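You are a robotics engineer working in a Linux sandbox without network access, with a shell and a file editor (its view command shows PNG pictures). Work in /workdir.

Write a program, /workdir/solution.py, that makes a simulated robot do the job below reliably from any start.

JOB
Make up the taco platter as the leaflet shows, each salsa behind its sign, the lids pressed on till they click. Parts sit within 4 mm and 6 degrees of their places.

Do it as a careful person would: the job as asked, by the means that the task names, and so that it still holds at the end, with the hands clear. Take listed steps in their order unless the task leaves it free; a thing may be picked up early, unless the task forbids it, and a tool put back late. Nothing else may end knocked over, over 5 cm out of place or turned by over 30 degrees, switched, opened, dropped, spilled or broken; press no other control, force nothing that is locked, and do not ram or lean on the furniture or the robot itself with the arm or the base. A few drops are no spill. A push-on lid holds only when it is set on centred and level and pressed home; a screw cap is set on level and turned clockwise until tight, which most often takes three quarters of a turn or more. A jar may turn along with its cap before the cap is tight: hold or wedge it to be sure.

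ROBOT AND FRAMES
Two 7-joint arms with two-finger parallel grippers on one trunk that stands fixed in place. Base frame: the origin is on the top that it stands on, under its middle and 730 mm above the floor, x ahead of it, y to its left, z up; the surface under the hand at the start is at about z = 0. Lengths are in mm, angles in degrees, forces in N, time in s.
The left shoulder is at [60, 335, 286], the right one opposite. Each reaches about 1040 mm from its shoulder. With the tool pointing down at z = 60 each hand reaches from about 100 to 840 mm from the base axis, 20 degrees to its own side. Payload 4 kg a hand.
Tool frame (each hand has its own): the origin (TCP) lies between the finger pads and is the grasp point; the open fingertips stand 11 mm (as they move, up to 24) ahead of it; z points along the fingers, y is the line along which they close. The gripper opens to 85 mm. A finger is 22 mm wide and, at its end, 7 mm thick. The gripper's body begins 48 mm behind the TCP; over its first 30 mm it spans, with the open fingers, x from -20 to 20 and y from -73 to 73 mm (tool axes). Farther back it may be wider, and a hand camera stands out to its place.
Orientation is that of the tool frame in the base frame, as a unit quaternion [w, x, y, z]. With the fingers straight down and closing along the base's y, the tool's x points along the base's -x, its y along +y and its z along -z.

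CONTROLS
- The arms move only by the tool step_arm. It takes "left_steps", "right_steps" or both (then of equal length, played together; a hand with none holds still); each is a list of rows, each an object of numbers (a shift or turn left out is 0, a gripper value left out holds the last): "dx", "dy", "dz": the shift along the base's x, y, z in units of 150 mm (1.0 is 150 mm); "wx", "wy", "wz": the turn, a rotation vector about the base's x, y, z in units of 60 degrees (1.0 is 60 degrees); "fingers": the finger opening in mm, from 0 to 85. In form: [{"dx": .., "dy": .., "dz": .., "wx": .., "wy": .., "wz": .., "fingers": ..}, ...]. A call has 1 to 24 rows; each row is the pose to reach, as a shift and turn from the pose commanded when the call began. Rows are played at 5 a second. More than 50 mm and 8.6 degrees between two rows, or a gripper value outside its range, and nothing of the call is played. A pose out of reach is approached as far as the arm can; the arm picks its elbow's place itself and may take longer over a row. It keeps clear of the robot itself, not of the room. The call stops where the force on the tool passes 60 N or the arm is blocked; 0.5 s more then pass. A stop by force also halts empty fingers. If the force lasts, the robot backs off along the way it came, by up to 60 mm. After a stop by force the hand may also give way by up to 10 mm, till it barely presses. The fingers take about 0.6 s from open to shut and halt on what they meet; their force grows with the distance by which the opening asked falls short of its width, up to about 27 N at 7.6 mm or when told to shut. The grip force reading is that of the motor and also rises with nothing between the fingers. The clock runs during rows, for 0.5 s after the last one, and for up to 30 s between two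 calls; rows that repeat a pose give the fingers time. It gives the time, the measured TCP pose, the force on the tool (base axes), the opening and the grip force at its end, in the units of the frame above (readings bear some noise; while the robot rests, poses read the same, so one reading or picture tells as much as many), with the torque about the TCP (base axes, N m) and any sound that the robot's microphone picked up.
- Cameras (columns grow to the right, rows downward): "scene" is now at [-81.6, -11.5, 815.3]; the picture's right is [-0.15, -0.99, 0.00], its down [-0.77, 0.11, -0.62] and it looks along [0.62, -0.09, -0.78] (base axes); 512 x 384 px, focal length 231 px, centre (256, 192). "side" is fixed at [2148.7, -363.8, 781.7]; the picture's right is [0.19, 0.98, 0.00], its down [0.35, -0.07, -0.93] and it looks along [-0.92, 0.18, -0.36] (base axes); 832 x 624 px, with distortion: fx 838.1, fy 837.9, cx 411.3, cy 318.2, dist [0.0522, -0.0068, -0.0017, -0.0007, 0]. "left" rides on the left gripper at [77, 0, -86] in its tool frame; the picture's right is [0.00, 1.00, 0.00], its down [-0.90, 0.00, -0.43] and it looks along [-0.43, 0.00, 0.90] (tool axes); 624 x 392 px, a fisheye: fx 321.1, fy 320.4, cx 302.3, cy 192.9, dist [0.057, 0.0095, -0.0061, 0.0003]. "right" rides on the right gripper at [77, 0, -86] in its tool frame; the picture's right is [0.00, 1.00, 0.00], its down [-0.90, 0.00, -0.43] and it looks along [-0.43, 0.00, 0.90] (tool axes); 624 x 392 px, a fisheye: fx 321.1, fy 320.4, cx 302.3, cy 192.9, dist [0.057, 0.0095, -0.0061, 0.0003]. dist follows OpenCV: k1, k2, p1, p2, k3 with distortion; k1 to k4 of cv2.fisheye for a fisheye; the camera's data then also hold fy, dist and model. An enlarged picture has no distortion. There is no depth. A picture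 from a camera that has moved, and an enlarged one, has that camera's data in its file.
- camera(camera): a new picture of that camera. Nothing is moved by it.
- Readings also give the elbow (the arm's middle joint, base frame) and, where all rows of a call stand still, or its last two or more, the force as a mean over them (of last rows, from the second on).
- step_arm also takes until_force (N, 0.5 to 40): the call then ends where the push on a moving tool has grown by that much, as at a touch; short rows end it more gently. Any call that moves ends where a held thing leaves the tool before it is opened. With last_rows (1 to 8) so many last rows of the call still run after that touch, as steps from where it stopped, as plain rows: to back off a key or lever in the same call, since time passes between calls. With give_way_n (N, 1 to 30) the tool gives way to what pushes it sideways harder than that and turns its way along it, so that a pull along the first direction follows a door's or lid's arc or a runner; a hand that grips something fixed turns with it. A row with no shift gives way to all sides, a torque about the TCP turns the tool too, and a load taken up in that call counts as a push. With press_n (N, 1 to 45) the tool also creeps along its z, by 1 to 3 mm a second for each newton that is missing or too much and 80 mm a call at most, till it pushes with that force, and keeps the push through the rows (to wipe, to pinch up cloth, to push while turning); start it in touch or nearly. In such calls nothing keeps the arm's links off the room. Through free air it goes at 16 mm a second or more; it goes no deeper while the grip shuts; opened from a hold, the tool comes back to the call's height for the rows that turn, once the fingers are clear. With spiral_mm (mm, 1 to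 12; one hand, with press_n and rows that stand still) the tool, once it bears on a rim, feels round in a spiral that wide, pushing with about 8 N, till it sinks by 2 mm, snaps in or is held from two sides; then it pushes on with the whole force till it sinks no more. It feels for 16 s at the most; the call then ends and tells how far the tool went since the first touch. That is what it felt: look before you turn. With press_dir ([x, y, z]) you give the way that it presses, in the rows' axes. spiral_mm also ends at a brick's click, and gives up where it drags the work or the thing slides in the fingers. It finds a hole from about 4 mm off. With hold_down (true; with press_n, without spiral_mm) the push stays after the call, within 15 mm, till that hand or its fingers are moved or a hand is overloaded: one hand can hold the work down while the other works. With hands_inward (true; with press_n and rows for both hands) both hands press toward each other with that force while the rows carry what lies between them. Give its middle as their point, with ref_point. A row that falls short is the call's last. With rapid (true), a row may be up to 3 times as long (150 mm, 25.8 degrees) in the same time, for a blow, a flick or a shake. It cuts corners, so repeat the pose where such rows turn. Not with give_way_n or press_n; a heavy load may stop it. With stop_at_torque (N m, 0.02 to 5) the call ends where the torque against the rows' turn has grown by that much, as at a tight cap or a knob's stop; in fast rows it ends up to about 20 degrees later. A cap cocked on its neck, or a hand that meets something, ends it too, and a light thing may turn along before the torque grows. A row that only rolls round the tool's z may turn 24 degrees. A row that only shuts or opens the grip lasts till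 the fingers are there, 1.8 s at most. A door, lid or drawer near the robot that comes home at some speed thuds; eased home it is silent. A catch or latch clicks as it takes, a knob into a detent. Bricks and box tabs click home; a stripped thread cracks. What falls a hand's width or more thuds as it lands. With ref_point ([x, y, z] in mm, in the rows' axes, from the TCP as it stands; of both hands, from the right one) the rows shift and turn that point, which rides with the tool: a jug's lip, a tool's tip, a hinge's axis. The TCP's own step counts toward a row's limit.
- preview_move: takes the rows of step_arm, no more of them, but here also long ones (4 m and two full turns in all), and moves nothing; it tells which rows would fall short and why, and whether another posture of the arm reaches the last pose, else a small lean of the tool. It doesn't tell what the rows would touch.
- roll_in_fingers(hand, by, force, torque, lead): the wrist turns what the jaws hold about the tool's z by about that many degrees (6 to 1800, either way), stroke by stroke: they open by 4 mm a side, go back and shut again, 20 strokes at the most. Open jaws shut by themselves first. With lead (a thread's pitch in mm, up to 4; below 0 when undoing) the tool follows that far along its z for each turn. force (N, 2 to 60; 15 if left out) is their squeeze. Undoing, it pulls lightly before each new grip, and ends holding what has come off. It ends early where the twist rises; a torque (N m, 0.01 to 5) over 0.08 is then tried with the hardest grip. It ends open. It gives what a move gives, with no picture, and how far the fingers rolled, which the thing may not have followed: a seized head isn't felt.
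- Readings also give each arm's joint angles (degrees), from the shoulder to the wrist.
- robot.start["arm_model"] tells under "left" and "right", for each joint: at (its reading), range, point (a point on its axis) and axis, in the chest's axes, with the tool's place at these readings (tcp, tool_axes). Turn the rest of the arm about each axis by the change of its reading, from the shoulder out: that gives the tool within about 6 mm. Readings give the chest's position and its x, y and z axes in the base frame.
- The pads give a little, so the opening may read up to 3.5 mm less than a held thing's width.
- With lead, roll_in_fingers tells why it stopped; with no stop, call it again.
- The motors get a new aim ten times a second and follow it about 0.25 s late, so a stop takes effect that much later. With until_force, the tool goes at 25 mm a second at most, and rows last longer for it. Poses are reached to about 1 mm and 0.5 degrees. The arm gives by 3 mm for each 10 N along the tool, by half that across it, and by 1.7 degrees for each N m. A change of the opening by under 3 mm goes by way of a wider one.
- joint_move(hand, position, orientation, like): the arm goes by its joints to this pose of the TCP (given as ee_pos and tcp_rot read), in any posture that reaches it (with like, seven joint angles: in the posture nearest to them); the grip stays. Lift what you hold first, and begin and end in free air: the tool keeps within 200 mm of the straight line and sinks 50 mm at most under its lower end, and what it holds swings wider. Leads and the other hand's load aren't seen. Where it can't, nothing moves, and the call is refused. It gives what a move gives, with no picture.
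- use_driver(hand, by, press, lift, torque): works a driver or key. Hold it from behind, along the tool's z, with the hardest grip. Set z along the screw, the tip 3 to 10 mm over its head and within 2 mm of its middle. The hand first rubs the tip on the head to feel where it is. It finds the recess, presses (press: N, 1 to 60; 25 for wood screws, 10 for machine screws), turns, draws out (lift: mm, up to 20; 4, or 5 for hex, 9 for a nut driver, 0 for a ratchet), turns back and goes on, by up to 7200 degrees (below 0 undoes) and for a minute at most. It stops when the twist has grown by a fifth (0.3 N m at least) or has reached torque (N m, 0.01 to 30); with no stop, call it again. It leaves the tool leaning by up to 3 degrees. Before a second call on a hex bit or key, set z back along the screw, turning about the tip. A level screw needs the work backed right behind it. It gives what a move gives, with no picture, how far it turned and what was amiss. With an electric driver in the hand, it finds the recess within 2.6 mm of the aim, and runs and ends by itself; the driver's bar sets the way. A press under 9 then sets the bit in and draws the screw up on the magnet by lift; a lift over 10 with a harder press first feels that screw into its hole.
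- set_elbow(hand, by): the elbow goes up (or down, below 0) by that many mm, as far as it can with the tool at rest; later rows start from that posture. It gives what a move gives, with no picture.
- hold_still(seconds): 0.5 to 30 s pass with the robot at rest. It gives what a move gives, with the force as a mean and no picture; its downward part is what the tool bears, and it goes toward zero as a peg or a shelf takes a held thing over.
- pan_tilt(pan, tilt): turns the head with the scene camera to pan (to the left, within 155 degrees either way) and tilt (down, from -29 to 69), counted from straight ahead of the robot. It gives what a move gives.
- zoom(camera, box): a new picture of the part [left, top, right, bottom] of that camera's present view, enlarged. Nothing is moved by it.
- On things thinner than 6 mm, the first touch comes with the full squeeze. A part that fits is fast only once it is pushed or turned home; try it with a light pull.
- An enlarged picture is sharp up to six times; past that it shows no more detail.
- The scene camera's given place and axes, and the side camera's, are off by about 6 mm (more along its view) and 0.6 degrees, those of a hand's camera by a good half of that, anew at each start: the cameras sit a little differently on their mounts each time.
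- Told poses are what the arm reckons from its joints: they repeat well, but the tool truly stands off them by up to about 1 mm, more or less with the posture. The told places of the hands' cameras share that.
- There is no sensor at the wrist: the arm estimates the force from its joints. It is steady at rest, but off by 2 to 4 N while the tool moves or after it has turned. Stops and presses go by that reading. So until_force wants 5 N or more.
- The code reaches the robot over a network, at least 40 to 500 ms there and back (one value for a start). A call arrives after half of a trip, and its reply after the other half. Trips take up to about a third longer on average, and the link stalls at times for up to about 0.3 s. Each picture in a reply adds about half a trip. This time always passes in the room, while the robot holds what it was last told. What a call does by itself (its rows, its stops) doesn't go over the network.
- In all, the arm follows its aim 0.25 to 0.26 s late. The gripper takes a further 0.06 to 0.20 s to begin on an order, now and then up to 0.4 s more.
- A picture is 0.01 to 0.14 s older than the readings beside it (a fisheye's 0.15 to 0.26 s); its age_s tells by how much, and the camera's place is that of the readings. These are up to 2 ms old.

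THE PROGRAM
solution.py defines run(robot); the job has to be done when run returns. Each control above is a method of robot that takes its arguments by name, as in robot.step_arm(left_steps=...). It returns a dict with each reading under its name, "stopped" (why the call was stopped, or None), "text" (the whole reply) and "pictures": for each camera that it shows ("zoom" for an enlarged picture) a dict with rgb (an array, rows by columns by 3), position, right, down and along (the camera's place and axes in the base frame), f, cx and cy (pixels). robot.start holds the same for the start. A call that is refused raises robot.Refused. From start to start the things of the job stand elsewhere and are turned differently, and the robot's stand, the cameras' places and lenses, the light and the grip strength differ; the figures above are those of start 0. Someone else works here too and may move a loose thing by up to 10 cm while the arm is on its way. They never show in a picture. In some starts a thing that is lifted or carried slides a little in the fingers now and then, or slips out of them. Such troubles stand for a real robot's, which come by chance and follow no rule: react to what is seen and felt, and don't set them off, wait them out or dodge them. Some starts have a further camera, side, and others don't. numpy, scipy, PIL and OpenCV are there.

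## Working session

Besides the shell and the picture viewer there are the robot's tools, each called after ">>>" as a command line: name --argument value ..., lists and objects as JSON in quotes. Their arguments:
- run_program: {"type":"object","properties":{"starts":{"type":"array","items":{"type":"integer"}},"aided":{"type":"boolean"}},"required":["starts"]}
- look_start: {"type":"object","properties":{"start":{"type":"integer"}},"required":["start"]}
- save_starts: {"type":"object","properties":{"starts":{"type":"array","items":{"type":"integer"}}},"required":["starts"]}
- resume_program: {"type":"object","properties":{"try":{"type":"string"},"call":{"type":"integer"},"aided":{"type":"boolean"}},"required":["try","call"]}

Start 0 reads:
t: 0.0
left_ee_pos: [411.3, 205.2, 354.1]
left_tcp_rot: [0.0, -0.001, 1.0, -0.001]
left_wrist_force: [0.0, 0.0, 0.0]
left_ft_torque: [0.0, 0.0, 0.0]
left_width: 85.1
left_finger_force: 0.0
left_joint angles: [3.9, 9.2, -18.4, 88.3, 2.8, 83.0, 157.5]
left_elbow: [126.0, 330.9, 700.9]
right_ee_pos: [421.6, -184.6, 330.8]
right_tcp_rot: [0.001, 0.0, 1.0, 0.001]
right_wrist_force: [0.0, 0.0, 0.0]
right_ft_torque: [0.0, 0.0, 0.0]
right_width: 85.1
right_finger_force: 0.0
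right_joint angles: [-20.2, 19.1, -57.7, 88.4, 16.3, 81.3, 141.4]
right_elbow: [182.1, -384.0, 685.1]
chest position: [0.0, -0.1, 285.8]
chest axes: [[1.0, 0.0, 0.0], [0.0, 1.0, 0.0], [0.0, 0.0, 1.0]]
head pan, tilt: [-8.3, 51.5]
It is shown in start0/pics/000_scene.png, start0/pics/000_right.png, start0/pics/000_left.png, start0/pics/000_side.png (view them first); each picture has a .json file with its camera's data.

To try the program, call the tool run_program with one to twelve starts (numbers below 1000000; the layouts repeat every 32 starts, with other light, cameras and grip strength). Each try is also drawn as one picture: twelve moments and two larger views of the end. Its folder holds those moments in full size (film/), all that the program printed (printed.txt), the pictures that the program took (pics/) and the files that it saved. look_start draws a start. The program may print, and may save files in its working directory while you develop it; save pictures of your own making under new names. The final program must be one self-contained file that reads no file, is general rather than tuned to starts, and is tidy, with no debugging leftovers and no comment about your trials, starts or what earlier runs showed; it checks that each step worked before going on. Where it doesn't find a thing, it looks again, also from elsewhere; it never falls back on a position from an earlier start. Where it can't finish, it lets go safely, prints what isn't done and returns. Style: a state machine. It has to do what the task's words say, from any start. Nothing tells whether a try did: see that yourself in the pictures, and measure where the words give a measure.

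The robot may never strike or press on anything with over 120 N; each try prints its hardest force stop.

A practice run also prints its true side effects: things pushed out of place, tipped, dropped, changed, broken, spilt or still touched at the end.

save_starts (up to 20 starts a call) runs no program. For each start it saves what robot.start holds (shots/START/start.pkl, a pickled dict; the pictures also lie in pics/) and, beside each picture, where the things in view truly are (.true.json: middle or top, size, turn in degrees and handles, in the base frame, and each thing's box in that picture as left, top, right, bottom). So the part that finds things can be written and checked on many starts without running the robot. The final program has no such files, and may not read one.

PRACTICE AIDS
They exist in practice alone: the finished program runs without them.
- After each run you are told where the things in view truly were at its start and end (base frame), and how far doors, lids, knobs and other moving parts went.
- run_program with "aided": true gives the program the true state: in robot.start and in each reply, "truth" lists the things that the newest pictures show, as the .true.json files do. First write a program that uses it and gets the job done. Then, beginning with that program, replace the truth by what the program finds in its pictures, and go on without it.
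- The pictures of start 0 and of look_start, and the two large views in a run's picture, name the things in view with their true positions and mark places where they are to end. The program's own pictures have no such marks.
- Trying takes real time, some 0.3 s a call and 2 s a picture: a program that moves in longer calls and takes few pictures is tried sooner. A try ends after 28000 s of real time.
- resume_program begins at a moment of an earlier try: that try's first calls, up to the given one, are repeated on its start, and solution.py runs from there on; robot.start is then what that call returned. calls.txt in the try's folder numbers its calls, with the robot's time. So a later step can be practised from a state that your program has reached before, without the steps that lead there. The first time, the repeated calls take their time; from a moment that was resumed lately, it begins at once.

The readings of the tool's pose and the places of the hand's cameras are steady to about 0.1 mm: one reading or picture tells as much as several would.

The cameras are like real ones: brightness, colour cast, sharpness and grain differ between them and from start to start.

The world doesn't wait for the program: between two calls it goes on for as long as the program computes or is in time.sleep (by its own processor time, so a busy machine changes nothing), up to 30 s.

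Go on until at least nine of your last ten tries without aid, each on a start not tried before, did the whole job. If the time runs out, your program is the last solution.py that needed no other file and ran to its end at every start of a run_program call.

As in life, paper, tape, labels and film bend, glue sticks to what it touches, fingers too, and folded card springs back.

```bash
cd /workdir; ls -laR . | head -50; nproc; free -g; python -V; pip list 2>/dev/null
```

```text
.:
total 16
drwxr-xr-x  4 agent agent 4096 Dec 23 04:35 .
drwxr-xr-x 22 root  root  4096 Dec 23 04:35 ..
drwxr-xr-x  2 agent agent 4096 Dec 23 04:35 pics
drwxr-xr-x  3 agent agent 4096 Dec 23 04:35 start0

./pics:
total 8
drwxr-xr-x 2 agent agent 4096 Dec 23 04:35 .
drwxr-xr-x 4 agent agent 4096 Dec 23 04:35 ..

./start0:
total 12
drwxr-xr-x 3 agent agent 4096 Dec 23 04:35 .
drwxr-xr-x 4 agent agent 4096 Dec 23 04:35 ..
drwxr-xr-x 2 agent agent 4096 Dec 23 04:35 pics

./start0/pics:
total 1896
drwxr-xr-x 2 agent agent   4096 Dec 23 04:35 .
drwxr-xr-x 3 agent agent   4096 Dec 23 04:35 ..
-rw-r--r-- 1 agent agent    265 Jan  1  1970 000_left.json
-rw-r--r-- 1 agent agent 376627 Jan  1  1970 000_left.png
-rw-r--r-- 1 agent agent    264 Jan  1  1970 000_right.json
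-rw-r--r-- 1 agent agent 365567 Jan  1  1970 000_right.png
-rw-r--r-- 1 agent agent    196 Jan  1  1970 000_scene.json
-rw-r--r-- 1 agent agent 345582 Jan  1  1970 000_scene.png
-rw-r--r-- 1 agent agent    276 Jan  1  1970 000_side.json
-rw-r--r-- 1 agent agent 819601 Jan  1  1970 000_side.png
2
               total        used        free      shared  buff/cache   available
Mem:               3           0           3           0           0           3
Swap:              0           0           0
Python 3.13.15
```

View /workdir/start0/pics/000_scene.png

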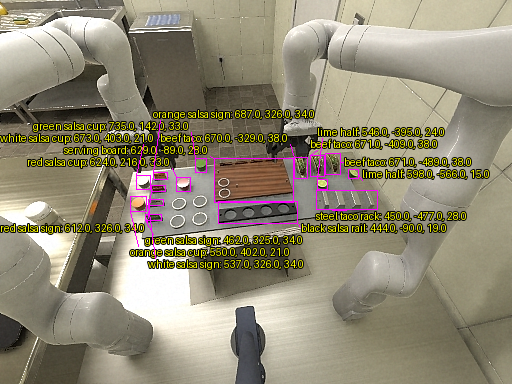

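View /workdir/start0/pics/000_right.png

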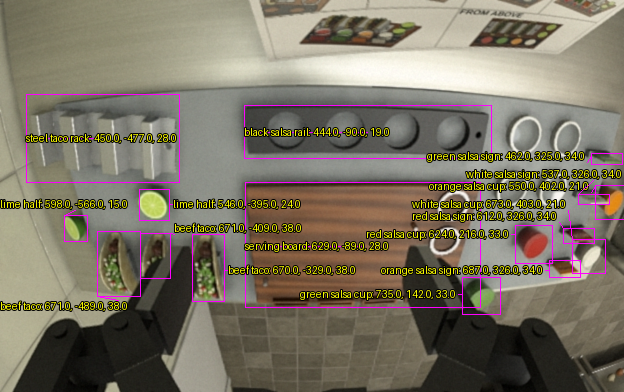

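View /workdir/start0/pics/000_left.png

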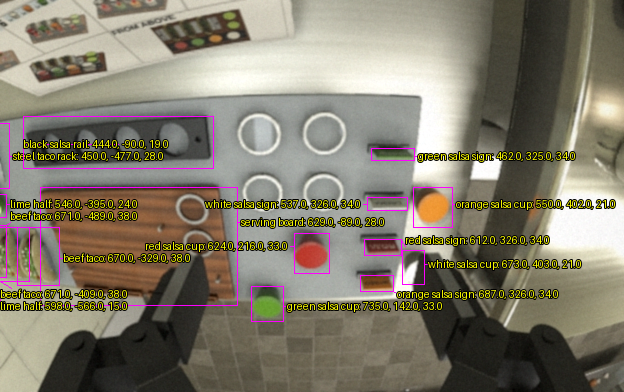

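View /workdir/start0/pics/000_side.png

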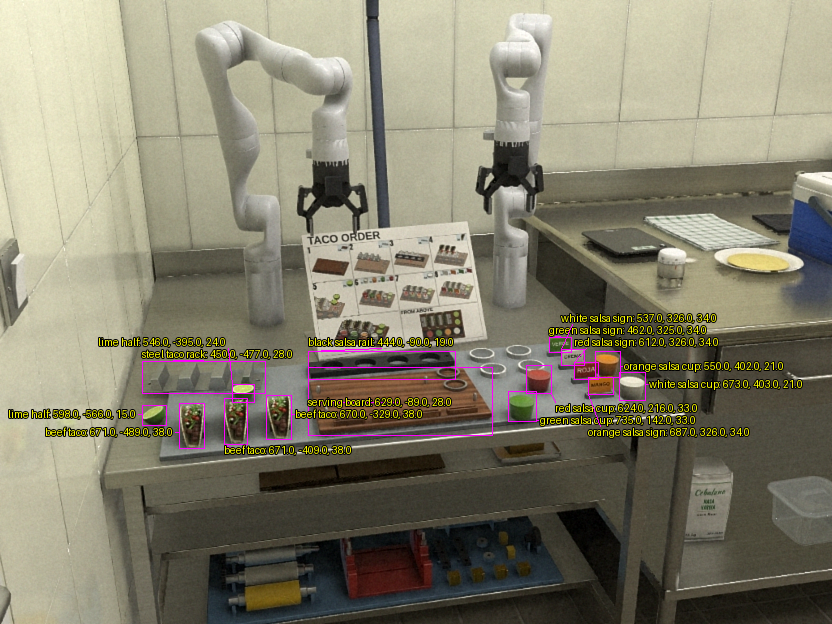

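>>> save_starts --starts '[0,1,2,3,4,5,6,7,8,9,10,11,12,13,14,15]'

```text
shots/0: start.pkl, pics/000_scene.true.json, pics/000_right.true.json, pics/000_left.true.json, pics/000_side.true.json
shots/1: start.pkl, pics/000_scene.true.json, pics/000_right.true.json, pics/000_left.true.json, pics/000_side.true.json
shots/2: start.pkl, pics/000_scene.true.json, pics/000_right.true.json, pics/000_left.true.json, pics/000_side.true.json
shots/3: start.pkl, pics/000_scene.true.json, pics/000_right.true.json, pics/000_left.true.json, pics/000_side.true.json
shots/4: start.pkl, pics/000_scene.true.json, pics/000_right.true.json, pics/000_left.true.json, pics/000_side.true.json
shots/5: start.pkl, pics/000_scene.true.json, pics/000_right.true.json, pics/000_left.true.json, pics/000_side.true.json
shots/6: start.pkl, pics/000_scene.true.json, pics/000_right.true.json, pics/000_left.true.json, pics/000_side.true.json
shots/7: start.pkl, pics/000_scene.true.json, pics/000_right.true.json, pics/000_left.true.json, pics/000_side.true.json
shots/8: start.pkl, pics/000_scene.true.json, pics/000_right.true.json, pics/000_left.true.json, pics/000_side.true.json
shots/9: start.pkl, pics/000_scene.true.json, pics/000_right.true.json, pics/000_left.true.json, pics/000_side.true.json
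shots/10: start.pkl, pics/000_scene.true.json, pics/000_right.true.json, pics/000_left.true.json, pics/000_side.true.json
shots/11: start.pkl, pics/000_scene.true.json, pics/000_right.true.json, pics/000_left.true.json, pics/000_side.true.json
shots/12: start.pkl, pics/000_scene.true.json, pics/000_right.true.json, pics/000_left.true.json, pics/000_side.true.json
shots/13: start.pkl, pics/000_scene.true.json, pics/000_right.true.json, pics/000_left.true.json, pics/000_side.true.json
shots/14: start.pkl, pics/000_scene.true.json, pics/000_right.true.json, pics/000_left.true.json, pics/000_side.true.json
shots/15: start.pkl, pics/000_scene.true.json, pics/000_right.true.json, pics/000_left.true.json, pics/000_side.true.json
```

```bash
cd /workdir; cat start0/pics/*.json; python -c "
import numpy, scipy, cv2, PIL; print(numpy.__version__, scipy.__version__, cv2.__version__, PIL.__version__)"; python -c "import sklearn" ; python -c "import matplotlib"; python -c "import torch"; python -c "import mujoco"; which gcc g++
```

```text
{"position": [335.0, 205.3, 440.3], "right": [-0.0018, 1.0, -0.0033], "down": [0.9028, 0.0031, 0.43], "along": [0.43, -0.0022, -0.9028], "f": 321.1, "cx": 302.3, "cy": 192.9, "fy": 320.4, "dist": [0.057, 0.0095, -0.0061, 0.0003], "model": "fisheye", "age_s": 0.258}{"position": [344.5, -184.5, 417.3], "right": [-0.0003, 1.0, 0.0], "down": [0.9019, 0.0003, 0.4319], "along": [0.4319, 0.0002, -0.9019], "f": 321.1, "cx": 302.3, "cy": 192.9, "fy": 320.4, "dist": [0.057, 0.0095, -0.0061, 0.0003], "model": "fisheye", "age_s": 0.22}{"position": [-81.6, -11.5, 815.3], "right": [-0.1451, -0.9894, 0.0], "down": [-0.7745, 0.1135, -0.6223], "along": [0.6157, -0.0903, -0.7828], "f": 230.6, "cx": 256.0, "cy": 192.0, "age_s": 0.047}{"position": [2148.7, -363.8, 781.7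], "right": [0.1948, 0.9808, 0.0], "down": [0.3515, -0.0698, -0.9336], "along": [-0.9157, 0.1818, -0.3583], "f": 838.1, "cx": 411.3, "cy": 318.2, "fy": 837.9, "dist": [0.0522, -0.0068, -0.0017, -0.0007, 0], "model": "radial", "age_s": 0.026}2.3.5 1.16.1 4.12.0 12.3.0Traceback (most recent call last):
  File "<string>", line 1, in <module>
    import sklearn
ModuleNotFoundError: No module named 'sklearn'
Traceback (most recent call last):
  File "<string>", line 1, in <module>
    import matplotlib
ModuleNotFoundError: No module named 'matplotlib'
Traceback (most recent call last):
  File "<string>", line 1, in <module>
    import torch
ModuleNotFoundError: No module named 'torch'
which: no gcc in (/usr/local/sbin:/usr/local/bin:/usr/sbin:/usr/bin:/sbin:/bin)
which: no g++ in (/usr/local/sbin:/usr/local/bin:/usr/sbin:/usr/bin:/sbin:/bin)
```

```bash
cd /workdir; ls -R shots/0; for f in shots/0/pics/*.true.json; do echo $f; cat $f; echo; done; python -c "
import pickle
d=pickle.load(open('shots/0/start.pkl','rb'))
for k,v in d.items():
    if k=='pictures':
        for c,p in v.items(): print(c,{a:(b if a!='rgb' else b.shape) for a,b in p.items()})
    else: print(k,v)
"
```

```text
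shots/0:
pics
start.pkl

shots/0/pics:
000_left.json
000_left.png
000_left.true.json
000_right.json
000_right.png
000_right.true.json
000_scene.json
000_scene.png
000_scene.true.json
000_side.json
000_side.png
000_side.true.json
shots/0/pics/000_left.true.json
{"time_s": 0.0, "things": [{"name": "serving board", "centre": [629.0, -89.0, 28.0], "size": [340.0, 220.0, 32.0], "yaw": 90.0, "tilt": 0, "foot_top_z": [12.0, 44.0], "box": [40, 187, 237, 305]}, {"name": "steel taco rack", "centre": [450.0, -477.0, 28.0], "size": [246.0, 80.0, 32.0], "yaw": -98.0, "tilt": 0, "foot_top_z": [12.0, 44.0], "box": [-79, 123, 9, 188]}, {"name": "black salsa rail", "centre": [444.0, -90.0, 19.0], "size": [324.0, 60.0, 14.0], "yaw": 90.0, "tilt": 0, "foot_top_z": [12.0, 26.0], "box": [23, 116, 213, 168]}, {"name": "beef taco", "centre": [671.0, -489.0, 38.0], "size": [44.0, 123.0, 51.0], "yaw": 90.0, "tilt": 0, "foot_top_z": [12.0, 63.0], "box": [-29, 225, 6, 277]}, {"name": "beef taco", "centre": [671.0, -409.0, 38.0], "size": [44.0, 123.0, 51.0], "yaw": 90.0, "tilt": 0, "foot_top_z": [12.0, 63.0], "box": [-7, 227, 29, 281]}, {"name": "beef taco", "centre": [670.0, -329.0, 38.0], "size": [44.0, 123.0, 51.0], "yaw": 90.0, "tilt": 0, "foot_top_z": [12.0, 63.0], "box": [17, 227, 59, 285]}, {"name": "lime half", "centre": [546.0, -395.0, 24.0], "size": [46.0, 46.0, 24.0], "yaw": 8.0, "tilt": 0, "foot_top_z": [12.0, 36.0], "box": [-15, 194, 6, 217]}, {"name": "lime half", "centre": [598.0, -566.0, 15.0], "size": [46.0, 46.0, 24.0], "yaw": 141.0, "tilt": 21, "foot_top_z": [-8.0, 38.0], "box": [-44, 213, -29, 234]}, {"name": "red salsa cup", "centre": [624.0, 216.0, 33.0], "size": [54.0, 54.0, 42.0], "yaw": -53.0, "tilt": 0, "foot_top_z": [12.0, 54.0], "box": [294, 233, 329, 273]}, {"name": "red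 salsa sign", "centre": [612.0, 326.0, 34.0], "size": [50.0, 3.0, 44.0], "yaw": 90.0, "tilt": 0, "foot_top_z": [12.0, 56.0], "box": [364, 239, 401, 255]}, {"name": "green salsa cup", "centre": [735.0, 142.0, 33.0], "size": [54.0, 54.0, 42.0], "yaw": 144.0, "tilt": 0, "foot_top_z": [12.0, 54.0], "box": [251, 286, 283, 321]}, {"name": "green salsa sign", "centre": [462.0, 325.0, 34.0], "size": [50.0, 3.0, 44.0], "yaw": 90.0, "tilt": 0, "foot_top_z": [12.0, 56.0], "box": [371, 148, 414, 160]}, {"name": "orange salsa cup", "centre": [550.0, 402.0, 21.0], "size": [54.0, 54.0, 42.0], "yaw": -17.0, "tilt": 0, "foot_top_z": [0.0, 42.0], "box": [413, 187, 452, 227]}, {"name": "orange salsa sign", "centre": [687.0, 326.0, 34.0], "size": [50.0, 3.0, 44.0], "yaw": 90.0, "tilt": 0, "foot_top_z": [12.0, 56.0], "box": [360, 275, 393, 291]}, {"name": "white salsa cup", "centre": [673.0, 403.0, 21.0], "size": [54.0, 54.0, 42.0], "yaw": 32.0, "tilt": 0, "foot_top_z": [0.0, 42.0], "box": [402, 250, 424, 284]}, {"name": "white salsa sign", "centre": [537.0, 326.0, 34.0], "size": [50.0, 3.0, 44.0], "yaw": 90.0, "tilt": 0, "foot_top_z": [12.0, 56.0], "box": [367, 197, 407, 210]}]}
shots/0/pics/000_right.true.json
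{"time_s": 0.0, "things": [{"name": "serving board", "centre": [629.0, -89.0, 28.0], "size": [340.0, 220.0, 32.0], "yaw": 90.0, "tilt": 0, "foot_top_z": [12.0, 44.0], "box": [245, 182, 480, 307]}, {"name": "steel taco rack", "centre": [450.0, -477.0, 28.0], "size": [246.0, 80.0, 32.0], "yaw": -98.0, "tilt": 0, "foot_top_z": [12.0, 44.0], "box": [26, 94, 179, 182]}, {"name": "black salsa rail", "centre": [444.0, -90.0, 19.0], "size": [324.0, 60.0, 14.0], "yaw": 90.0, "tilt": 0, "foot_top_z": [12.0, 26.0], "box": [244, 105, 491, 158]}, {"name": "beef taco", "centre": [671.0, -489.0, 38.0], "size": [44.0, 123.0, 51.0], "yaw": 90.0, "tilt": 0, "foot_top_z": [12.0, 63.0], "box": [97, 231, 140, 296]}, {"name": "beef taco", "centre": [671.0, -409.0, 38.0], "size": [44.0, 123.0, 51.0], "yaw": 90.0, "tilt": 0, "foot_top_z": [12.0, 63.0], "box": [140, 233, 170, 278]}, {"name": "beef taco", "centre": [670.0, -329.0, 38.0], "size": [44.0, 123.0, 51.0], "yaw": 90.0, "tilt": 0, "foot_top_z": [12.0, 63.0], "box": [192, 234, 224, 301]}, {"name": "lime half", "centre": [546.0, -395.0, 24.0], "size": [46.0, 46.0, 24.0], "yaw": 8.0, "tilt": 0, "foot_top_z": [12.0, 36.0], "box": [139, 189, 169, 220]}, {"name": "lime half", "centre": [598.0, -566.0, 15.0], "size": [46.0, 46.0, 24.0], "yaw": 141.0, "tilt": 21, "foot_top_z": [-8.0, 38.0], "box": [64, 215, 87, 241]}, {"name": "red salsa cup", "centre": [624.0, 216.0, 33.0], "size": [54.0, 54.0, 42.0], "yaw": -53.0, "tilt": 0, "foot_top_z": [12.0, 54.0], "box": [515, 225, 552, 263]}, {"name": "red salsa sign", "centre": [612.0, 326.0, 34.0], "size": [50.0, 3.0, 44.0], "yaw": 90.0, "tilt": 0, "foot_top_z": [12.0, 56.0], "box": [563, 228, 594, 243]}, {"name": "green salsa cup", "centre": [735.0, 142.0, 33.0], "size": [54.0, 54.0, 42.0], "yaw": 144.0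, "tilt": 0, "foot_top_z": [12.0, 54.0], "box": [462, 277, 500, 314]}, {"name": "green salsa sign", "centre": [462.0, 325.0, 34.0], "size": [50.0, 3.0, 44.0], "yaw": 90.0, "tilt": 0, "foot_top_z": [12.0, 56.0], "box": [591, 153, 622, 164]}, {"name": "orange salsa cup", "centre": [550.0, 402.0, 21.0], "size": [54.0, 54.0, 42.0], "yaw": -17.0, "tilt": 0, "foot_top_z": [0.0, 42.0], "box": [595, 185, 626, 219]}, {"name": "orange salsa sign", "centre": [687.0, 326.0, 34.0], "size": [50.0, 3.0, 44.0], "yaw": 90.0, "tilt": 0, "foot_top_z": [12.0, 56.0], "box": [549, 260, 580, 277]}, {"name": "white salsa cup", "centre": [673.0, 403.0, 21.0], "size": [54.0, 54.0, 42.0], "yaw": 32.0, "tilt": 0, "foot_top_z": [0.0, 42.0], "box": [572, 239, 605, 273]}, {"name": "white salsa sign", "centre": [537.0, 326.0, 34.0], "size": [50.0, 3.0, 44.0], "yaw": 90.0, "tilt": 0, "foot_top_z": [12.0, 56.0], "box": [578, 194, 609, 204]}]}
shots/0/pics/000_scene.true.json
{"time_s": 0.0, "things": [{"name": "serving board", "centre": [629.0, -89.0, 28.0], "size": [340.0, 220.0, 32.0], "yaw": 90.0, "tilt": 0, "foot_top_z": [12.0, 44.0], "box": [214, 158, 293, 202]}, {"name": "steel taco rack", "centre": [450.0, -477.0, 28.0], "size": [246.0, 80.0, 32.0], "yaw": -98.0, "tilt": 0, "foot_top_z": [12.0, 44.0], "box": [316, 190, 377, 209]}, {"name": "black salsa rail", "centre": [444.0, -90.0, 19.0], "size": [324.0, 60.0, 14.0], "yaw": 90.0, "tilt": 0, "foot_top_z": [12.0, 26.0], "box": [218, 201, 297, 223]}, {"name": "beef taco", "centre": [671.0, -489.0, 38.0], "size": [44.0, 123.0, 51.0], "yaw": 90.0, "tilt": 0, "foot_top_z": [12.0, 63.0], "box": [325, 153, 340, 174]}, {"name": "beef taco", "centre": [671.0, -409.0, 38.0], "size": [44.0, 123.0, 51.0], "yaw": 90.0, "tilt": 0, "foot_top_z": [12.0, 63.0], "box":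 [310, 155, 324, 176]}, {"name": "beef taco", "centre": [670.0, -329.0, 38.0], "size": [44.0, 123.0, 51.0], "yaw": 90.0, "tilt": 0, "foot_top_z": [12.0, 63.0], "box": [294, 157, 307, 178]}, {"name": "lime half", "centre": [546.0, -395.0, 24.0], "size": [46.0, 46.0, 24.0], "yaw": 8.0, "tilt": 0, "foot_top_z": [12.0, 36.0], "box": [317, 179, 327, 189]}, {"name": "lime half", "centre": [598.0, -566.0, 15.0], "size": [46.0, 46.0, 24.0], "yaw": 141.0, "tilt": 21, "foot_top_z": [-8.0, 38.0], "box": [348, 169, 358, 178]}, {"name": "red salsa cup", "centre": [624.0, 216.0, 33.0], "size": [54.0, 54.0, 42.0], "yaw": -53.0, "tilt": 0, "foot_top_z": [12.0, 54.0], "box": [176, 177, 190, 191]}, {"name": "red salsa sign", "centre": [612.0, 326.0, 34.0], "size": [50.0, 3.0, 44.0], "yaw": 90.0, "tilt": 0, "foot_top_z": [12.0, 56.0], "box": [151, 185, 165, 191]}, {"name": "green salsa cup", "centre": [735.0, 142.0, 33.0], "size": [54.0, 54.0, 42.0], "yaw": 144.0, "tilt": 0, "foot_top_z": [12.0, 54.0], "box": [195, 158, 206, 172]}, {"name": "green salsa sign", "centre": [462.0, 325.0, 34.0], "size": [50.0, 3.0, 44.0], "yaw": 90.0, "tilt": 0, "foot_top_z": [12.0, 56.0], "box": [145, 214, 161, 220]}, {"name": "orange salsa cup", "centre": [550.0, 402.0, 21.0], "size": [54.0, 54.0, 42.0], "yaw": -17.0, "tilt": 0, "foot_top_z": [0.0, 42.0], "box": [130, 196, 146, 211]}, {"name": "orange salsa sign", "centre": [687.0, 326.0, 34.0], "size": [50.0, 3.0, 44.0], "yaw": 90.0, "tilt": 0, "foot_top_z": [12.0, 56.0], "box": [153, 172, 167, 179]}, {"name": "white salsa cup", "centre": [673.0, 403.0, 21.0], "size": [54.0, 54.0, 42.0], "yaw": 32.0, "tilt": 0, "foot_top_z": [0.0, 42.0], "box": [136, 175, 150, 189]}, {"name": "white salsa sign", "centre": [537.0, 326.0, 34.0], "size": [50.0, 3.0, 44.0], "yaw":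 90.0, "tilt": 0, "foot_top_z": [12.0, 56.0], "box": [148, 199, 163, 205]}]}
shots/0/pics/000_side.true.json
{"time_s": 0.0, "things": [{"name": "serving board", "centre": [629.0, -89.0, 28.0], "size": [340.0, 220.0, 32.0], "yaw": 90.0, "tilt": 0, "foot_top_z": [12.0, 44.0], "box": [308, 367, 492, 435]}, {"name": "steel taco rack", "centre": [450.0, -477.0, 28.0], "size": [246.0, 80.0, 32.0], "yaw": -98.0, "tilt": 0, "foot_top_z": [12.0, 44.0], "box": [142, 361, 265, 393]}, {"name": "black salsa rail", "centre": [444.0, -90.0, 19.0], "size": [324.0, 60.0, 14.0], "yaw": 90.0, "tilt": 0, "foot_top_z": [12.0, 26.0], "box": [308, 351, 455, 379]}, {"name": "beef taco", "centre": [671.0, -489.0, 38.0], "size": [44.0, 123.0, 51.0], "yaw": 90.0, "tilt": 0, "foot_top_z": [12.0, 63.0], "box": [179, 403, 204, 448]}, {"name": "beef taco", "centre": [671.0, -409.0, 38.0], "size": [44.0, 123.0, 51.0], "yaw": 90.0, "tilt": 0, "foot_top_z": [12.0, 63.0], "box": [224, 398, 247, 444]}, {"name": "beef taco", "centre": [670.0, -329.0, 38.0], "size": [44.0, 123.0, 51.0], "yaw": 90.0, "tilt": 0, "foot_top_z": [12.0, 63.0], "box": [266, 395, 291, 439]}, {"name": "lime half", "centre": [546.0, -395.0, 24.0], "size": [46.0, 46.0, 24.0], "yaw": 8.0, "tilt": 0, "foot_top_z": [12.0, 36.0], "box": [232, 384, 254, 402]}, {"name": "lime half", "centre": [598.0, -566.0, 15.0], "size": [46.0, 46.0, 24.0], "yaw": 141.0, "tilt": 21, "foot_top_z": [-8.0, 38.0], "box": [142, 405, 166, 425]}, {"name": "red salsa cup", "centre": [624.0, 216.0, 33.0], "size": [54.0, 54.0, 42.0], "yaw": -53.0, "tilt": 0, "foot_top_z": [12.0, 54.0], "box": [526, 365, 551, 393]}, {"name": "red salsa sign", "centre": [612.0, 326.0, 34.0], "size": [50.0, 3.0, 44.0], "yaw": 90.0, "tilt": 0, "foot_top_z": [12.0, 56.0], "box": [574, 362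, 598, 379]}, {"name": "green salsa cup", "centre": [735.0, 142.0, 33.0], "size": [54.0, 54.0, 42.0], "yaw": 144.0, "tilt": 0, "foot_top_z": [12.0, 54.0], "box": [508, 391, 536, 421]}, {"name": "green salsa sign", "centre": [462.0, 325.0, 34.0], "size": [50.0, 3.0, 44.0], "yaw": 90.0, "tilt": 0, "foot_top_z": [12.0, 56.0], "box": [549, 337, 571, 352]}, {"name": "orange salsa cup", "centre": [550.0, 402.0, 21.0], "size": [54.0, 54.0, 42.0], "yaw": -17.0, "tilt": 0, "foot_top_z": [0.0, 42.0], "box": [595, 351, 620, 377]}, {"name": "orange salsa sign", "centre": [687.0, 326.0, 34.0], "size": [50.0, 3.0, 44.0], "yaw": 90.0, "tilt": 0, "foot_top_z": [12.0, 56.0], "box": [588, 377, 613, 394]}, {"name": "white salsa cup", "centre": [673.0, 403.0, 21.0], "size": [54.0, 54.0, 42.0], "yaw": 32.0, "tilt": 0, "foot_top_z": [0.0, 42.0], "box": [619, 372, 645, 400]}, {"name": "white salsa sign", "centre": [537.0, 326.0, 34.0], "size": [50.0, 3.0, 44.0], "yaw": 90.0, "tilt": 0, "foot_top_z": [12.0, 56.0], "box": [561, 349, 584, 365]}]}
stopped None
text t: 0.0
left_ee_pos: [411.3, 205.2, 354.1]
left_tcp_rot: [0.0, -0.001, 1.0, -0.001]
left_wrist_force: [0.0, 0.0, 0.0]
left_ft_torque: [0.0, 0.0, 0.0]
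left_width: 85.1
left_finger_force: 0.0
left_joint angles: [3.9, 9.2, -18.4, 88.3, 2.8, 83.0, 157.5]
left_elbow: [126.0, 330.9, 700.9]
right_ee_pos: [421.6, -184.6, 330.8]
right_tcp_rot: [0.001, 0.0, 1.0, 0.001]
right_wrist_force: [0.0, 0.0, 0.0]
right_ft_torque: [0.0, 0.0, 0.0]
right_width: 85.1
right_finger_force: 0.0
right_joint angles: [-20.2, 19.1, -57.7, 88.4, 16.3, 81.3, 141.4]
right_elbow: [182.1, -384.0, 685.1]
chest position: [0.0, -0.1, 285.8]
chest axes: [[1.0, 0.0, 0.0], [0.0, 1.0, 0.0], [0.0, 0.0, 1.0]]
head pan, tilt: [-8.3, 51.5]
t 0.0
left_ee_pos [411.3, 205.2, 354.1]
left_tcp_rot [0.0, -0.001, 1.0, -0.001]
left_wrist_force [0.0, 0.0, 0.0]
left_ft_torque [0.0, 0.0, 0.0]
left_width 85.1
left_finger_force 0.0
left_joint angles [3.9, 9.2, -18.4, 88.3, 2.8, 83.0, 157.5]
left_elbow [126.0, 330.9, 700.9]
right_ee_pos [421.6, -184.6, 330.8]
right_tcp_rot [0.001, 0.0, 1.0, 0.001]
right_wrist_force [0.0, 0.0, 0.0]
right_ft_torque [0.0, 0.0, 0.0]
right_width 85.1
right_finger_force 0.0
right_joint angles [-20.2, 19.1, -57.7, 88.4, 16.3, 81.3, 141.4]
right_elbow [182.1, -384.0, 685.1]
chest position [0.0, -0.1, 285.8]
chest axes [[1.0, 0.0, 0.0], [0.0, 1.0, 0.0], [0.0, 0.0, 1.0]]
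head pan, tilt [-8.3, 51.5]
scene {'position': array([-81.6, -11.5, 815.3]), 'right': array([-0.1451, -0.9894,  0.    ]), 'down': array([-0.7745,  0.1135, -0.6223]), 'along': array([ 0.6157, -0.0903, -0.7828]), 'f': 230.6, 'cx': 256.0, 'cy': 192.0, 'age_s': 0.047, 'rgb': (384, 512, 3)}
right {'position': array([ 344.5, -184.5,  417.3]), 'right': array([-3.e-04,  1.e+00,  0.e+00]), 'down': array([9.019e-01, 3.000e-04, 4.319e-01]), 'along': array([ 4.319e-01,  2.000e-04, -9.019e-01]), 'f': 321.1, 'cx': 302.3, 'cy': 192.9, 'fy': 320.4, 'dist': array([ 0.057 ,  0.0095, -0.0061,  0.0003]), 'model': 'fisheye', 'age_s': 0.22, 'rgb': (392, 624, 3)}
left {'position': array([335. , 205.3, 440.3]), 'right': array([-0.0018,  1.    , -0.0033]), 'down': array([0.9028, 0.0031, 0.43  ]), 'along': array([ 0.43  , -0.0022, -0.9028]), 'f': 321.1, 'cx': 302.3, 'cy': 192.9, 'fy': 320.4, 'dist': array([ 0.057 ,  0.0095, -0.0061,  0.0003]), 'model': 'fisheye', 'age_s': 0.258, 'rgb': (392, 624, 3)}
side {'position': array([2148.7, -363.8,  781.7]), 'right': array([0.1948, 0.9808, 0.    ]), 'down': array([ 0.3515, -0.0698, -0.9336]), 'along': array([-0.9157,  0.1818, -0.3583]), 'f': 838.1, 'cx': 411.3, 'cy': 318.2, 'fy': 837.9, 'dist': array([ 0.0522, -0.0068, -0.0017, -0.0007,  0.    ]), 'model': 'radial', 'age_s': 0.026, 'rgb': (624, 832, 3)}
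arm_model {'left': {'at': [3.93, 9.21, -18.4, 88.25, 2.8, 82.99, 157.49], 'range': [[-175.0, 175.0], [-126.0, 126.0], [-175.0, 175.0], [2.0, 145.0], [-175.0, 175.0], [-117.0, 117.0], [-175.0, 175.0]], 'point': [[60.0, 330.0, -128.3], [60.4, 335.4, 0.0], [94.4, 339.4, 207.7], [125.6, 331.2, 415.7], [314.4, 246.3, 390.6], [411.5, 206.0, 377.8], [411.3, 205.5, 210.3]], 'axis': [[0.0, 0.0, -1.0], [0.0685, 0.9977, 0.0], [0.1597, -0.011, 0.9871], [0.3758, 0.9253, -0.0505], [0.9173, -0.3791, -0.1217], [0.3818, 0.9243, -0.002], [-0.0004, -0.002, -1.0]], 'slides': [False, False, False, False, False, False, False], 'tcp': [411.3, 205.2, 68.3], 'tool_axes': [[-1.0, -0.0011, 0.0004], [-0.0011, 1.0, -0.002], [-0.0004, -0.002, -1.0]]}, 'right': {'at': [-20.21, 19.1, -57.74, 88.42, 16.27, 81.34, 141.42], 'range': [[-175.0, 175.0], [-126.0, 126.0], [-175.0, 175.0], [2.0, 145.0], [-175.0, 175.0], [-117.0, 117.0], [-175.0, 175.0]], 'point': [[60.0, -330.0, -128.3], [58.1, -335.0, 0.0], [120.6, -364.8, 198.8], [181.6, -383.6, 399.4], [339.2, -250.3, 370.2], [421.0, -184.9, 354.5], [421.2, -184.6, 187.0]], 'axis': [[0.0, 0.0, 1.0], [0.3454, 0.9385, 0.0], [-0.3071, 0.113, -0.9449], [-0.5656, 0.7769, 0.2767], [-0.7736, -0.6161, 0.1486], [-0.623, 0.7822, -0.0002], [-0.0018, -0.0011, 1.0]], 'slides': [False, False, False, False, False, False, False], 'tcp': [421.5, -184.4, 45.0], 'tool_axes': [[-1.0, 0.0007, -0.0018], [0.0007, 1.0, 0.0011], [0.0018, 0.0011, -1.0]]}}
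```

>>> save_starts --starts '[16,17,18,19,20,21,22,23,24,25,26,27,28,29,30,31]'

```text
shots/16: start.pkl, pics/000_scene.true.json, pics/000_right.true.json, pics/000_left.true.json, pics/000_side.true.json
shots/17: start.pkl, pics/000_scene.true.json, pics/000_right.true.json, pics/000_left.true.json, pics/000_side.true.json
shots/18: start.pkl, pics/000_scene.true.json, pics/000_right.true.json, pics/000_left.true.json, pics/000_side.true.json
shots/19: start.pkl, pics/000_scene.true.json, pics/000_right.true.json, pics/000_left.true.json, pics/000_side.true.json
shots/20: start.pkl, pics/000_scene.true.json, pics/000_right.true.json, pics/000_left.true.json, pics/000_side.true.json
shots/21: start.pkl, pics/000_scene.true.json, pics/000_right.true.json, pics/000_left.true.json, pics/000_side.true.json
shots/22: start.pkl, pics/000_scene.true.json, pics/000_right.true.json, pics/000_left.true.json, pics/000_side.true.json
shots/23: start.pkl, pics/000_scene.true.json, pics/000_right.true.json, pics/000_left.true.json, pics/000_side.true.json
shots/24: start.pkl, pics/000_scene.true.json, pics/000_right.true.json, pics/000_left.true.json, pics/000_side.true.json
shots/25: start.pkl, pics/000_scene.true.json, pics/000_right.true.json, pics/000_left.true.json, pics/000_side.true.json
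shots/26: start.pkl, pics/000_scene.true.json, pics/000_right.true.json, pics/000_left.true.json, pics/000_side.true.json
shots/27: start.pkl, pics/000_scene.true.json, pics/000_right.true.json, pics/000_left.true.json, pics/000_side.true.json
shots/28: start.pkl, pics/000_scene.true.json, pics/000_right.true.json, pics/000_left.true.json, pics/000_side.true.json
shots/29: start.pkl, pics/000_scene.true.json, pics/000_right.true.json, pics/000_left.true.json, pics/000_side.true.json
shots/30: start.pkl, pics/000_scene.true.json, pics/000_right.true.json, pics/000_left.true.json, pics/000_side.true.json
shots/31: start.pkl, pics/000_scene.true.json, pics/000_right.true.json, pics/000_left.true.json, pics/000_side.true.json
```

```bash
cd /workdir; mkdir -p view; cat > montage.py <<'E'
import sys,cv2,numpy as np,os
def montage(files,out,cols=2,scale=1.0,crop=None,labels=None):
    ims=[]
    for i,f in enumerate(files):
        im=cv2.imread(f) if isinstance(f,str) else f
        if im is None: continue
        if crop: im=im[crop[1]:crop[3],crop[0]:crop[2]]
        im=cv2.resize(im,None,fx=scale,fy=scale,interpolation=cv2.INTER_CUBIC if scale>1 else cv2.INTER_AREA)
        cv2.putText(im,labels[i] if labels else (f[-32:] if isinstance(f,str) else str(i)),(3,13),0,0.42,(255,0,255),1)
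        ims.append(im)
    h=max(i.shape[0] for i in ims);w=max(i.shape[1] for i in ims)
    rows=(len(ims)+cols-1)//cols
    M=np.zeros((rows*h,cols*w,3),np.uint8)
    for k,i in enumerate(ims): M[k//cols*h:k//cols*h+i.shape[0],k%cols*w:k%cols*w+i.shape[1]]=i
    cv2.imwrite(out,M)
if __name__=='__main__':
    montage(sys.argv[4:],sys.argv[1],int(sys.argv[2]),float(sys.argv[3]))
E
python - <<'E'
from montage import *
montage([f'shots/{i}/pics/000_scene.png' for i in range(9)],'view/a.png',3)
import json,glob
for i in range(32):
    T={}
    for f in glob.glob(f'shots/{i}/pics/*.true.json'):
        for t in json.load(open(f))['things']: T[(t['name'],tuple(t['centre']))]=t
    print(i,len(T),os.path.exists(f'shots/{i}/pics/000_side.png'), [(t['name'][:9],[int(x) for x in t['centre']],int(t['yaw']),t['size']) for k,t in sorted(T.items()) if 'board' in k[0] or 'rack' in k[0] or 'rail' in k[0]])
E
```

```text
0 16 True [('black sal', [444, -90, 19], 90, [324.0, 60.0, 14.0]), ('serving b', [629, -89, 28], 90, [340.0, 220.0, 32.0]), ('steel tac', [450, -477, 28], -98, [246.0, 80.0, 32.0])]
1 16 True [('black sal', [480, -25, 19], 90, [324.0, 60.0, 14.0]), ('serving b', [665, -25, 28], 90, [340.0, 220.0, 32.0]), ('steel tac', [410, -405, 27], 58, [246.0, 80.0, 32.0])]
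2 16 True [('black sal', [380, -25, 19], 90, [324.0, 60.0, 14.0]), ('serving b', [565, -25, 28], 90, [340.0, 220.0, 32.0]), ('steel tac', [317, -394, 27], 101, [246.0, 80.0, 32.0])]
3 16 True [('black sal', [530, -75, 19], 90, [324.0, 60.0, 14.0]), ('serving b', [715, -75, 28], 90, [340.0, 220.0, 32.0]), ('steel tac', [447, -408, 26], 139, [246.0, 80.0, 32.0])]
4 16 True [('black sal', [442, -68, 19], 91, [324.0, 60.0, 14.0]), ('serving b', [627, -66, 28], 91, [340.0, 220.0, 32.0]), ('steel tac', [381, -402, 27], 17, [246.0, 80.0, 32.0])]
5 16 True [('black sal', [388, -17, 19], 90, [324.0, 60.0, 14.0]), ('serving b', [573, -16, 28], 90, [340.0, 220.0, 32.0]), ('steel tac', [295, -305, 25], -170, [246.0, 80.0, 32.0])]
6 16 True [('black sal', [428, -101, 19], -89, [324.0, 60.0, 14.0]), ('serving b', [615, -75, 28], 90, [340.0, 220.0, 32.0]), ('steel tac', [386, -447, 28], -115, [246.0, 80.0, 32.0])]
7 16 True [('black sal', [430, -75, 19], 90, [324.0, 60.0, 14.0]), ('serving b', [615, -75, 28], 90, [340.0, 220.0, 32.0]), ('steel tac', [360, -429, 25], -92, [246.0, 80.0, 32.0])]
8 16 True [('black sal', [380, -25, 19], 90, [324.0, 60.0, 14.0]), ('serving b', [565, -25, 28], 90, [340.0, 220.0, 32.0]), ('steel tac', [356, -441, 28], -66, [246.0, 80.0, 32.0])]
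9 16 True [('black sal', [430, -25, 19], 90, [324.0, 60.0, 14.0]), ('serving b', [615, -25, 28], 90, [340.0, 220.0, 32.0]), ('steel tac', [344, -376, 25], 125, [246.0, 80.0, 32.0])]
10 16 True [('black sal', [380, -75, 19], 90, [324.0, 60.0, 14.0]), ('serving b', [565, -75, 28], 90, [340.0, 220.0, 32.0]), ('steel tac', [333, -430, 28], -122, [246.0, 80.0, 32.0])]
11 16 True [('black sal', [380, -25, 19], 90, [324.0, 60.0, 14.0]), ('serving b', [565, -25, 28], 90, [340.0, 220.0, 32.0]), ('steel tac', [287, -375, 25], 142, [246.0, 80.0, 32.0])]
12 16 True [('black sal', [430, 25, 19], 90, [324.0, 60.0, 14.0]), ('serving b', [615, 25, 28], 90, [340.0, 220.0, 32.0]), ('steel tac', [357, -253, 27], 4, [246.0, 80.0, 32.0])]
13 16 True [('black sal', [480, -25, 19], 90, [324.0, 60.0, 14.0]), ('serving b', [665, -25, 28], 90, [340.0, 220.0, 32.0]), ('steel tac', [390, -393, 25], -42, [246.0, 80.0, 32.0])]
14 16 True [('black sal', [480, -125, 19], 90, [324.0, 60.0, 14.0]), ('serving b', [665, -125, 28], 90, [340.0, 220.0, 32.0]), ('steel tac', [454, -549, 28], 116, [246.0, 80.0, 32.0])]
15 16 True [('black sal', [430, -75, 19], 90, [324.0, 60.0, 14.0]), ('serving b', [615, -75, 28], 90, [340.0, 220.0, 32.0]), ('steel tac', [446, -420, 28], -13, [246.0, 80.0, 32.0])]
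16 16 True [('black sal', [380, -25, 19], 90, [324.0, 60.0, 14.0]), ('serving b', [565, -25, 28], 90, [340.0, 220.0, 32.0]), ('steel tac', [304, -365, 26], 175, [246.0, 80.0, 32.0])]
17 16 True [('black sal', [439, -45, 19], 90, [324.0, 60.0, 14.0]), ('serving b', [624, -44, 28], 90, [340.0, 220.0, 32.0]), ('steel tac', [388, -415, 28], -64, [246.0, 80.0, 32.0])]
18 16 True [('black sal', [430, -25, 19], 90, [324.0, 60.0, 14.0]), ('serving b', [615, -25, 28], 90, [340.0, 220.0, 32.0]), ('steel tac', [367, -381, 27], -96, [246.0, 80.0, 32.0])]
19 16 True [('black sal', [430, -75, 19], 90, [324.0, 60.0, 14.0]), ('serving b', [615, -75, 28], 90, [340.0, 220.0, 32.0]), ('steel tac', [405, -490, 28], 5, [246.0, 80.0, 32.0])]
20 16 True [('black sal', [441, 74, 19], 90, [324.0, 60.0, 14.0]), ('serving b', [626, 74, 28], 90, [340.0, 220.0, 32.0]), ('steel tac', [442, -251, 28], 90, [246.0, 80.0, 32.0])]
21 16 True [('black sal', [432, -78, 19], 90, [324.0, 60.0, 14.0]), ('serving b', [617, -77, 28], 90, [340.0, 220.0, 32.0]), ('steel tac', [370, -445, 27], -103, [246.0, 80.0, 32.0])]
22 16 True [('black sal', [430, 25, 19], 90, [324.0, 60.0, 14.0]), ('serving b', [615, 25, 28], 90, [340.0, 220.0, 32.0]), ('steel tac', [343, -348, 26], 31, [246.0, 80.0, 32.0])]
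23 16 True [('black sal', [480, -125, 19], 90, [324.0, 60.0, 14.0]), ('serving b', [665, -125, 28], 90, [340.0, 220.0, 32.0]), ('steel tac', [392, -466, 26], -150, [246.0, 80.0, 32.0])]
24 16 True [('black sal', [480, 25, 19], 90, [324.0, 60.0, 14.0]), ('serving b', [665, 25, 28], 90, [340.0, 220.0, 32.0]), ('steel tac', [490, -344, 28], 90, [246.0, 80.0, 32.0])]
25 16 True [('black sal', [380, -25, 19], 90, [324.0, 60.0, 14.0]), ('serving b', [565, -25, 28], 90, [340.0, 220.0, 32.0]), ('steel tac', [313, -380, 27], -115, [246.0, 80.0, 32.0])]
26 16 True [('black sal', [480, -25, 19], 90, [324.0, 60.0, 14.0]), ('serving b', [665, -25, 28], 90, [340.0, 220.0, 32.0]), ('steel tac', [400, -359, 26], 35, [246.0, 80.0, 32.0])]
27 16 True [('black sal', [380, -25, 19], 90, [324.0, 60.0, 14.0]), ('serving b', [565, -25, 28], 90, [340.0, 220.0, 32.0]), ('steel tac', [400, -337, 28], -91, [246.0, 80.0, 32.0])]
28 16 True [('black sal', [530, -75, 19], 90, [324.0, 60.0, 14.0]), ('serving b', [715, -75, 28], 90, [340.0, 220.0, 32.0]), ('steel tac', [439, -372, 25], 173, [246.0, 80.0, 32.0])]
29 16 True [('black sal', [380, -25, 19], 90, [324.0, 60.0, 14.0]), ('serving b', [565, -25, 28], 90, [340.0, 220.0, 32.0]), ('steel tac', [380, -350, 28], 90, [246.0, 80.0, 32.0])]
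30 16 True [('black sal', [480, -125, 19], 90, [324.0, 60.0, 14.0]), ('serving b', [665, -125, 28], 90, [340.0, 220.0, 32.0]), ('steel tac', [480, -450, 28], 90, [246.0, 80.0, 32.0])]
31 16 True [('black sal', [494, -39, 19], 89, [324.0, 60.0, 14.0]), ('serving b', [679, -41, 28], 89, [340.0, 220.0, 32.0]), ('steel tac', [438, -441, 28], -48, [246.0, 80.0, 32.0])]
```

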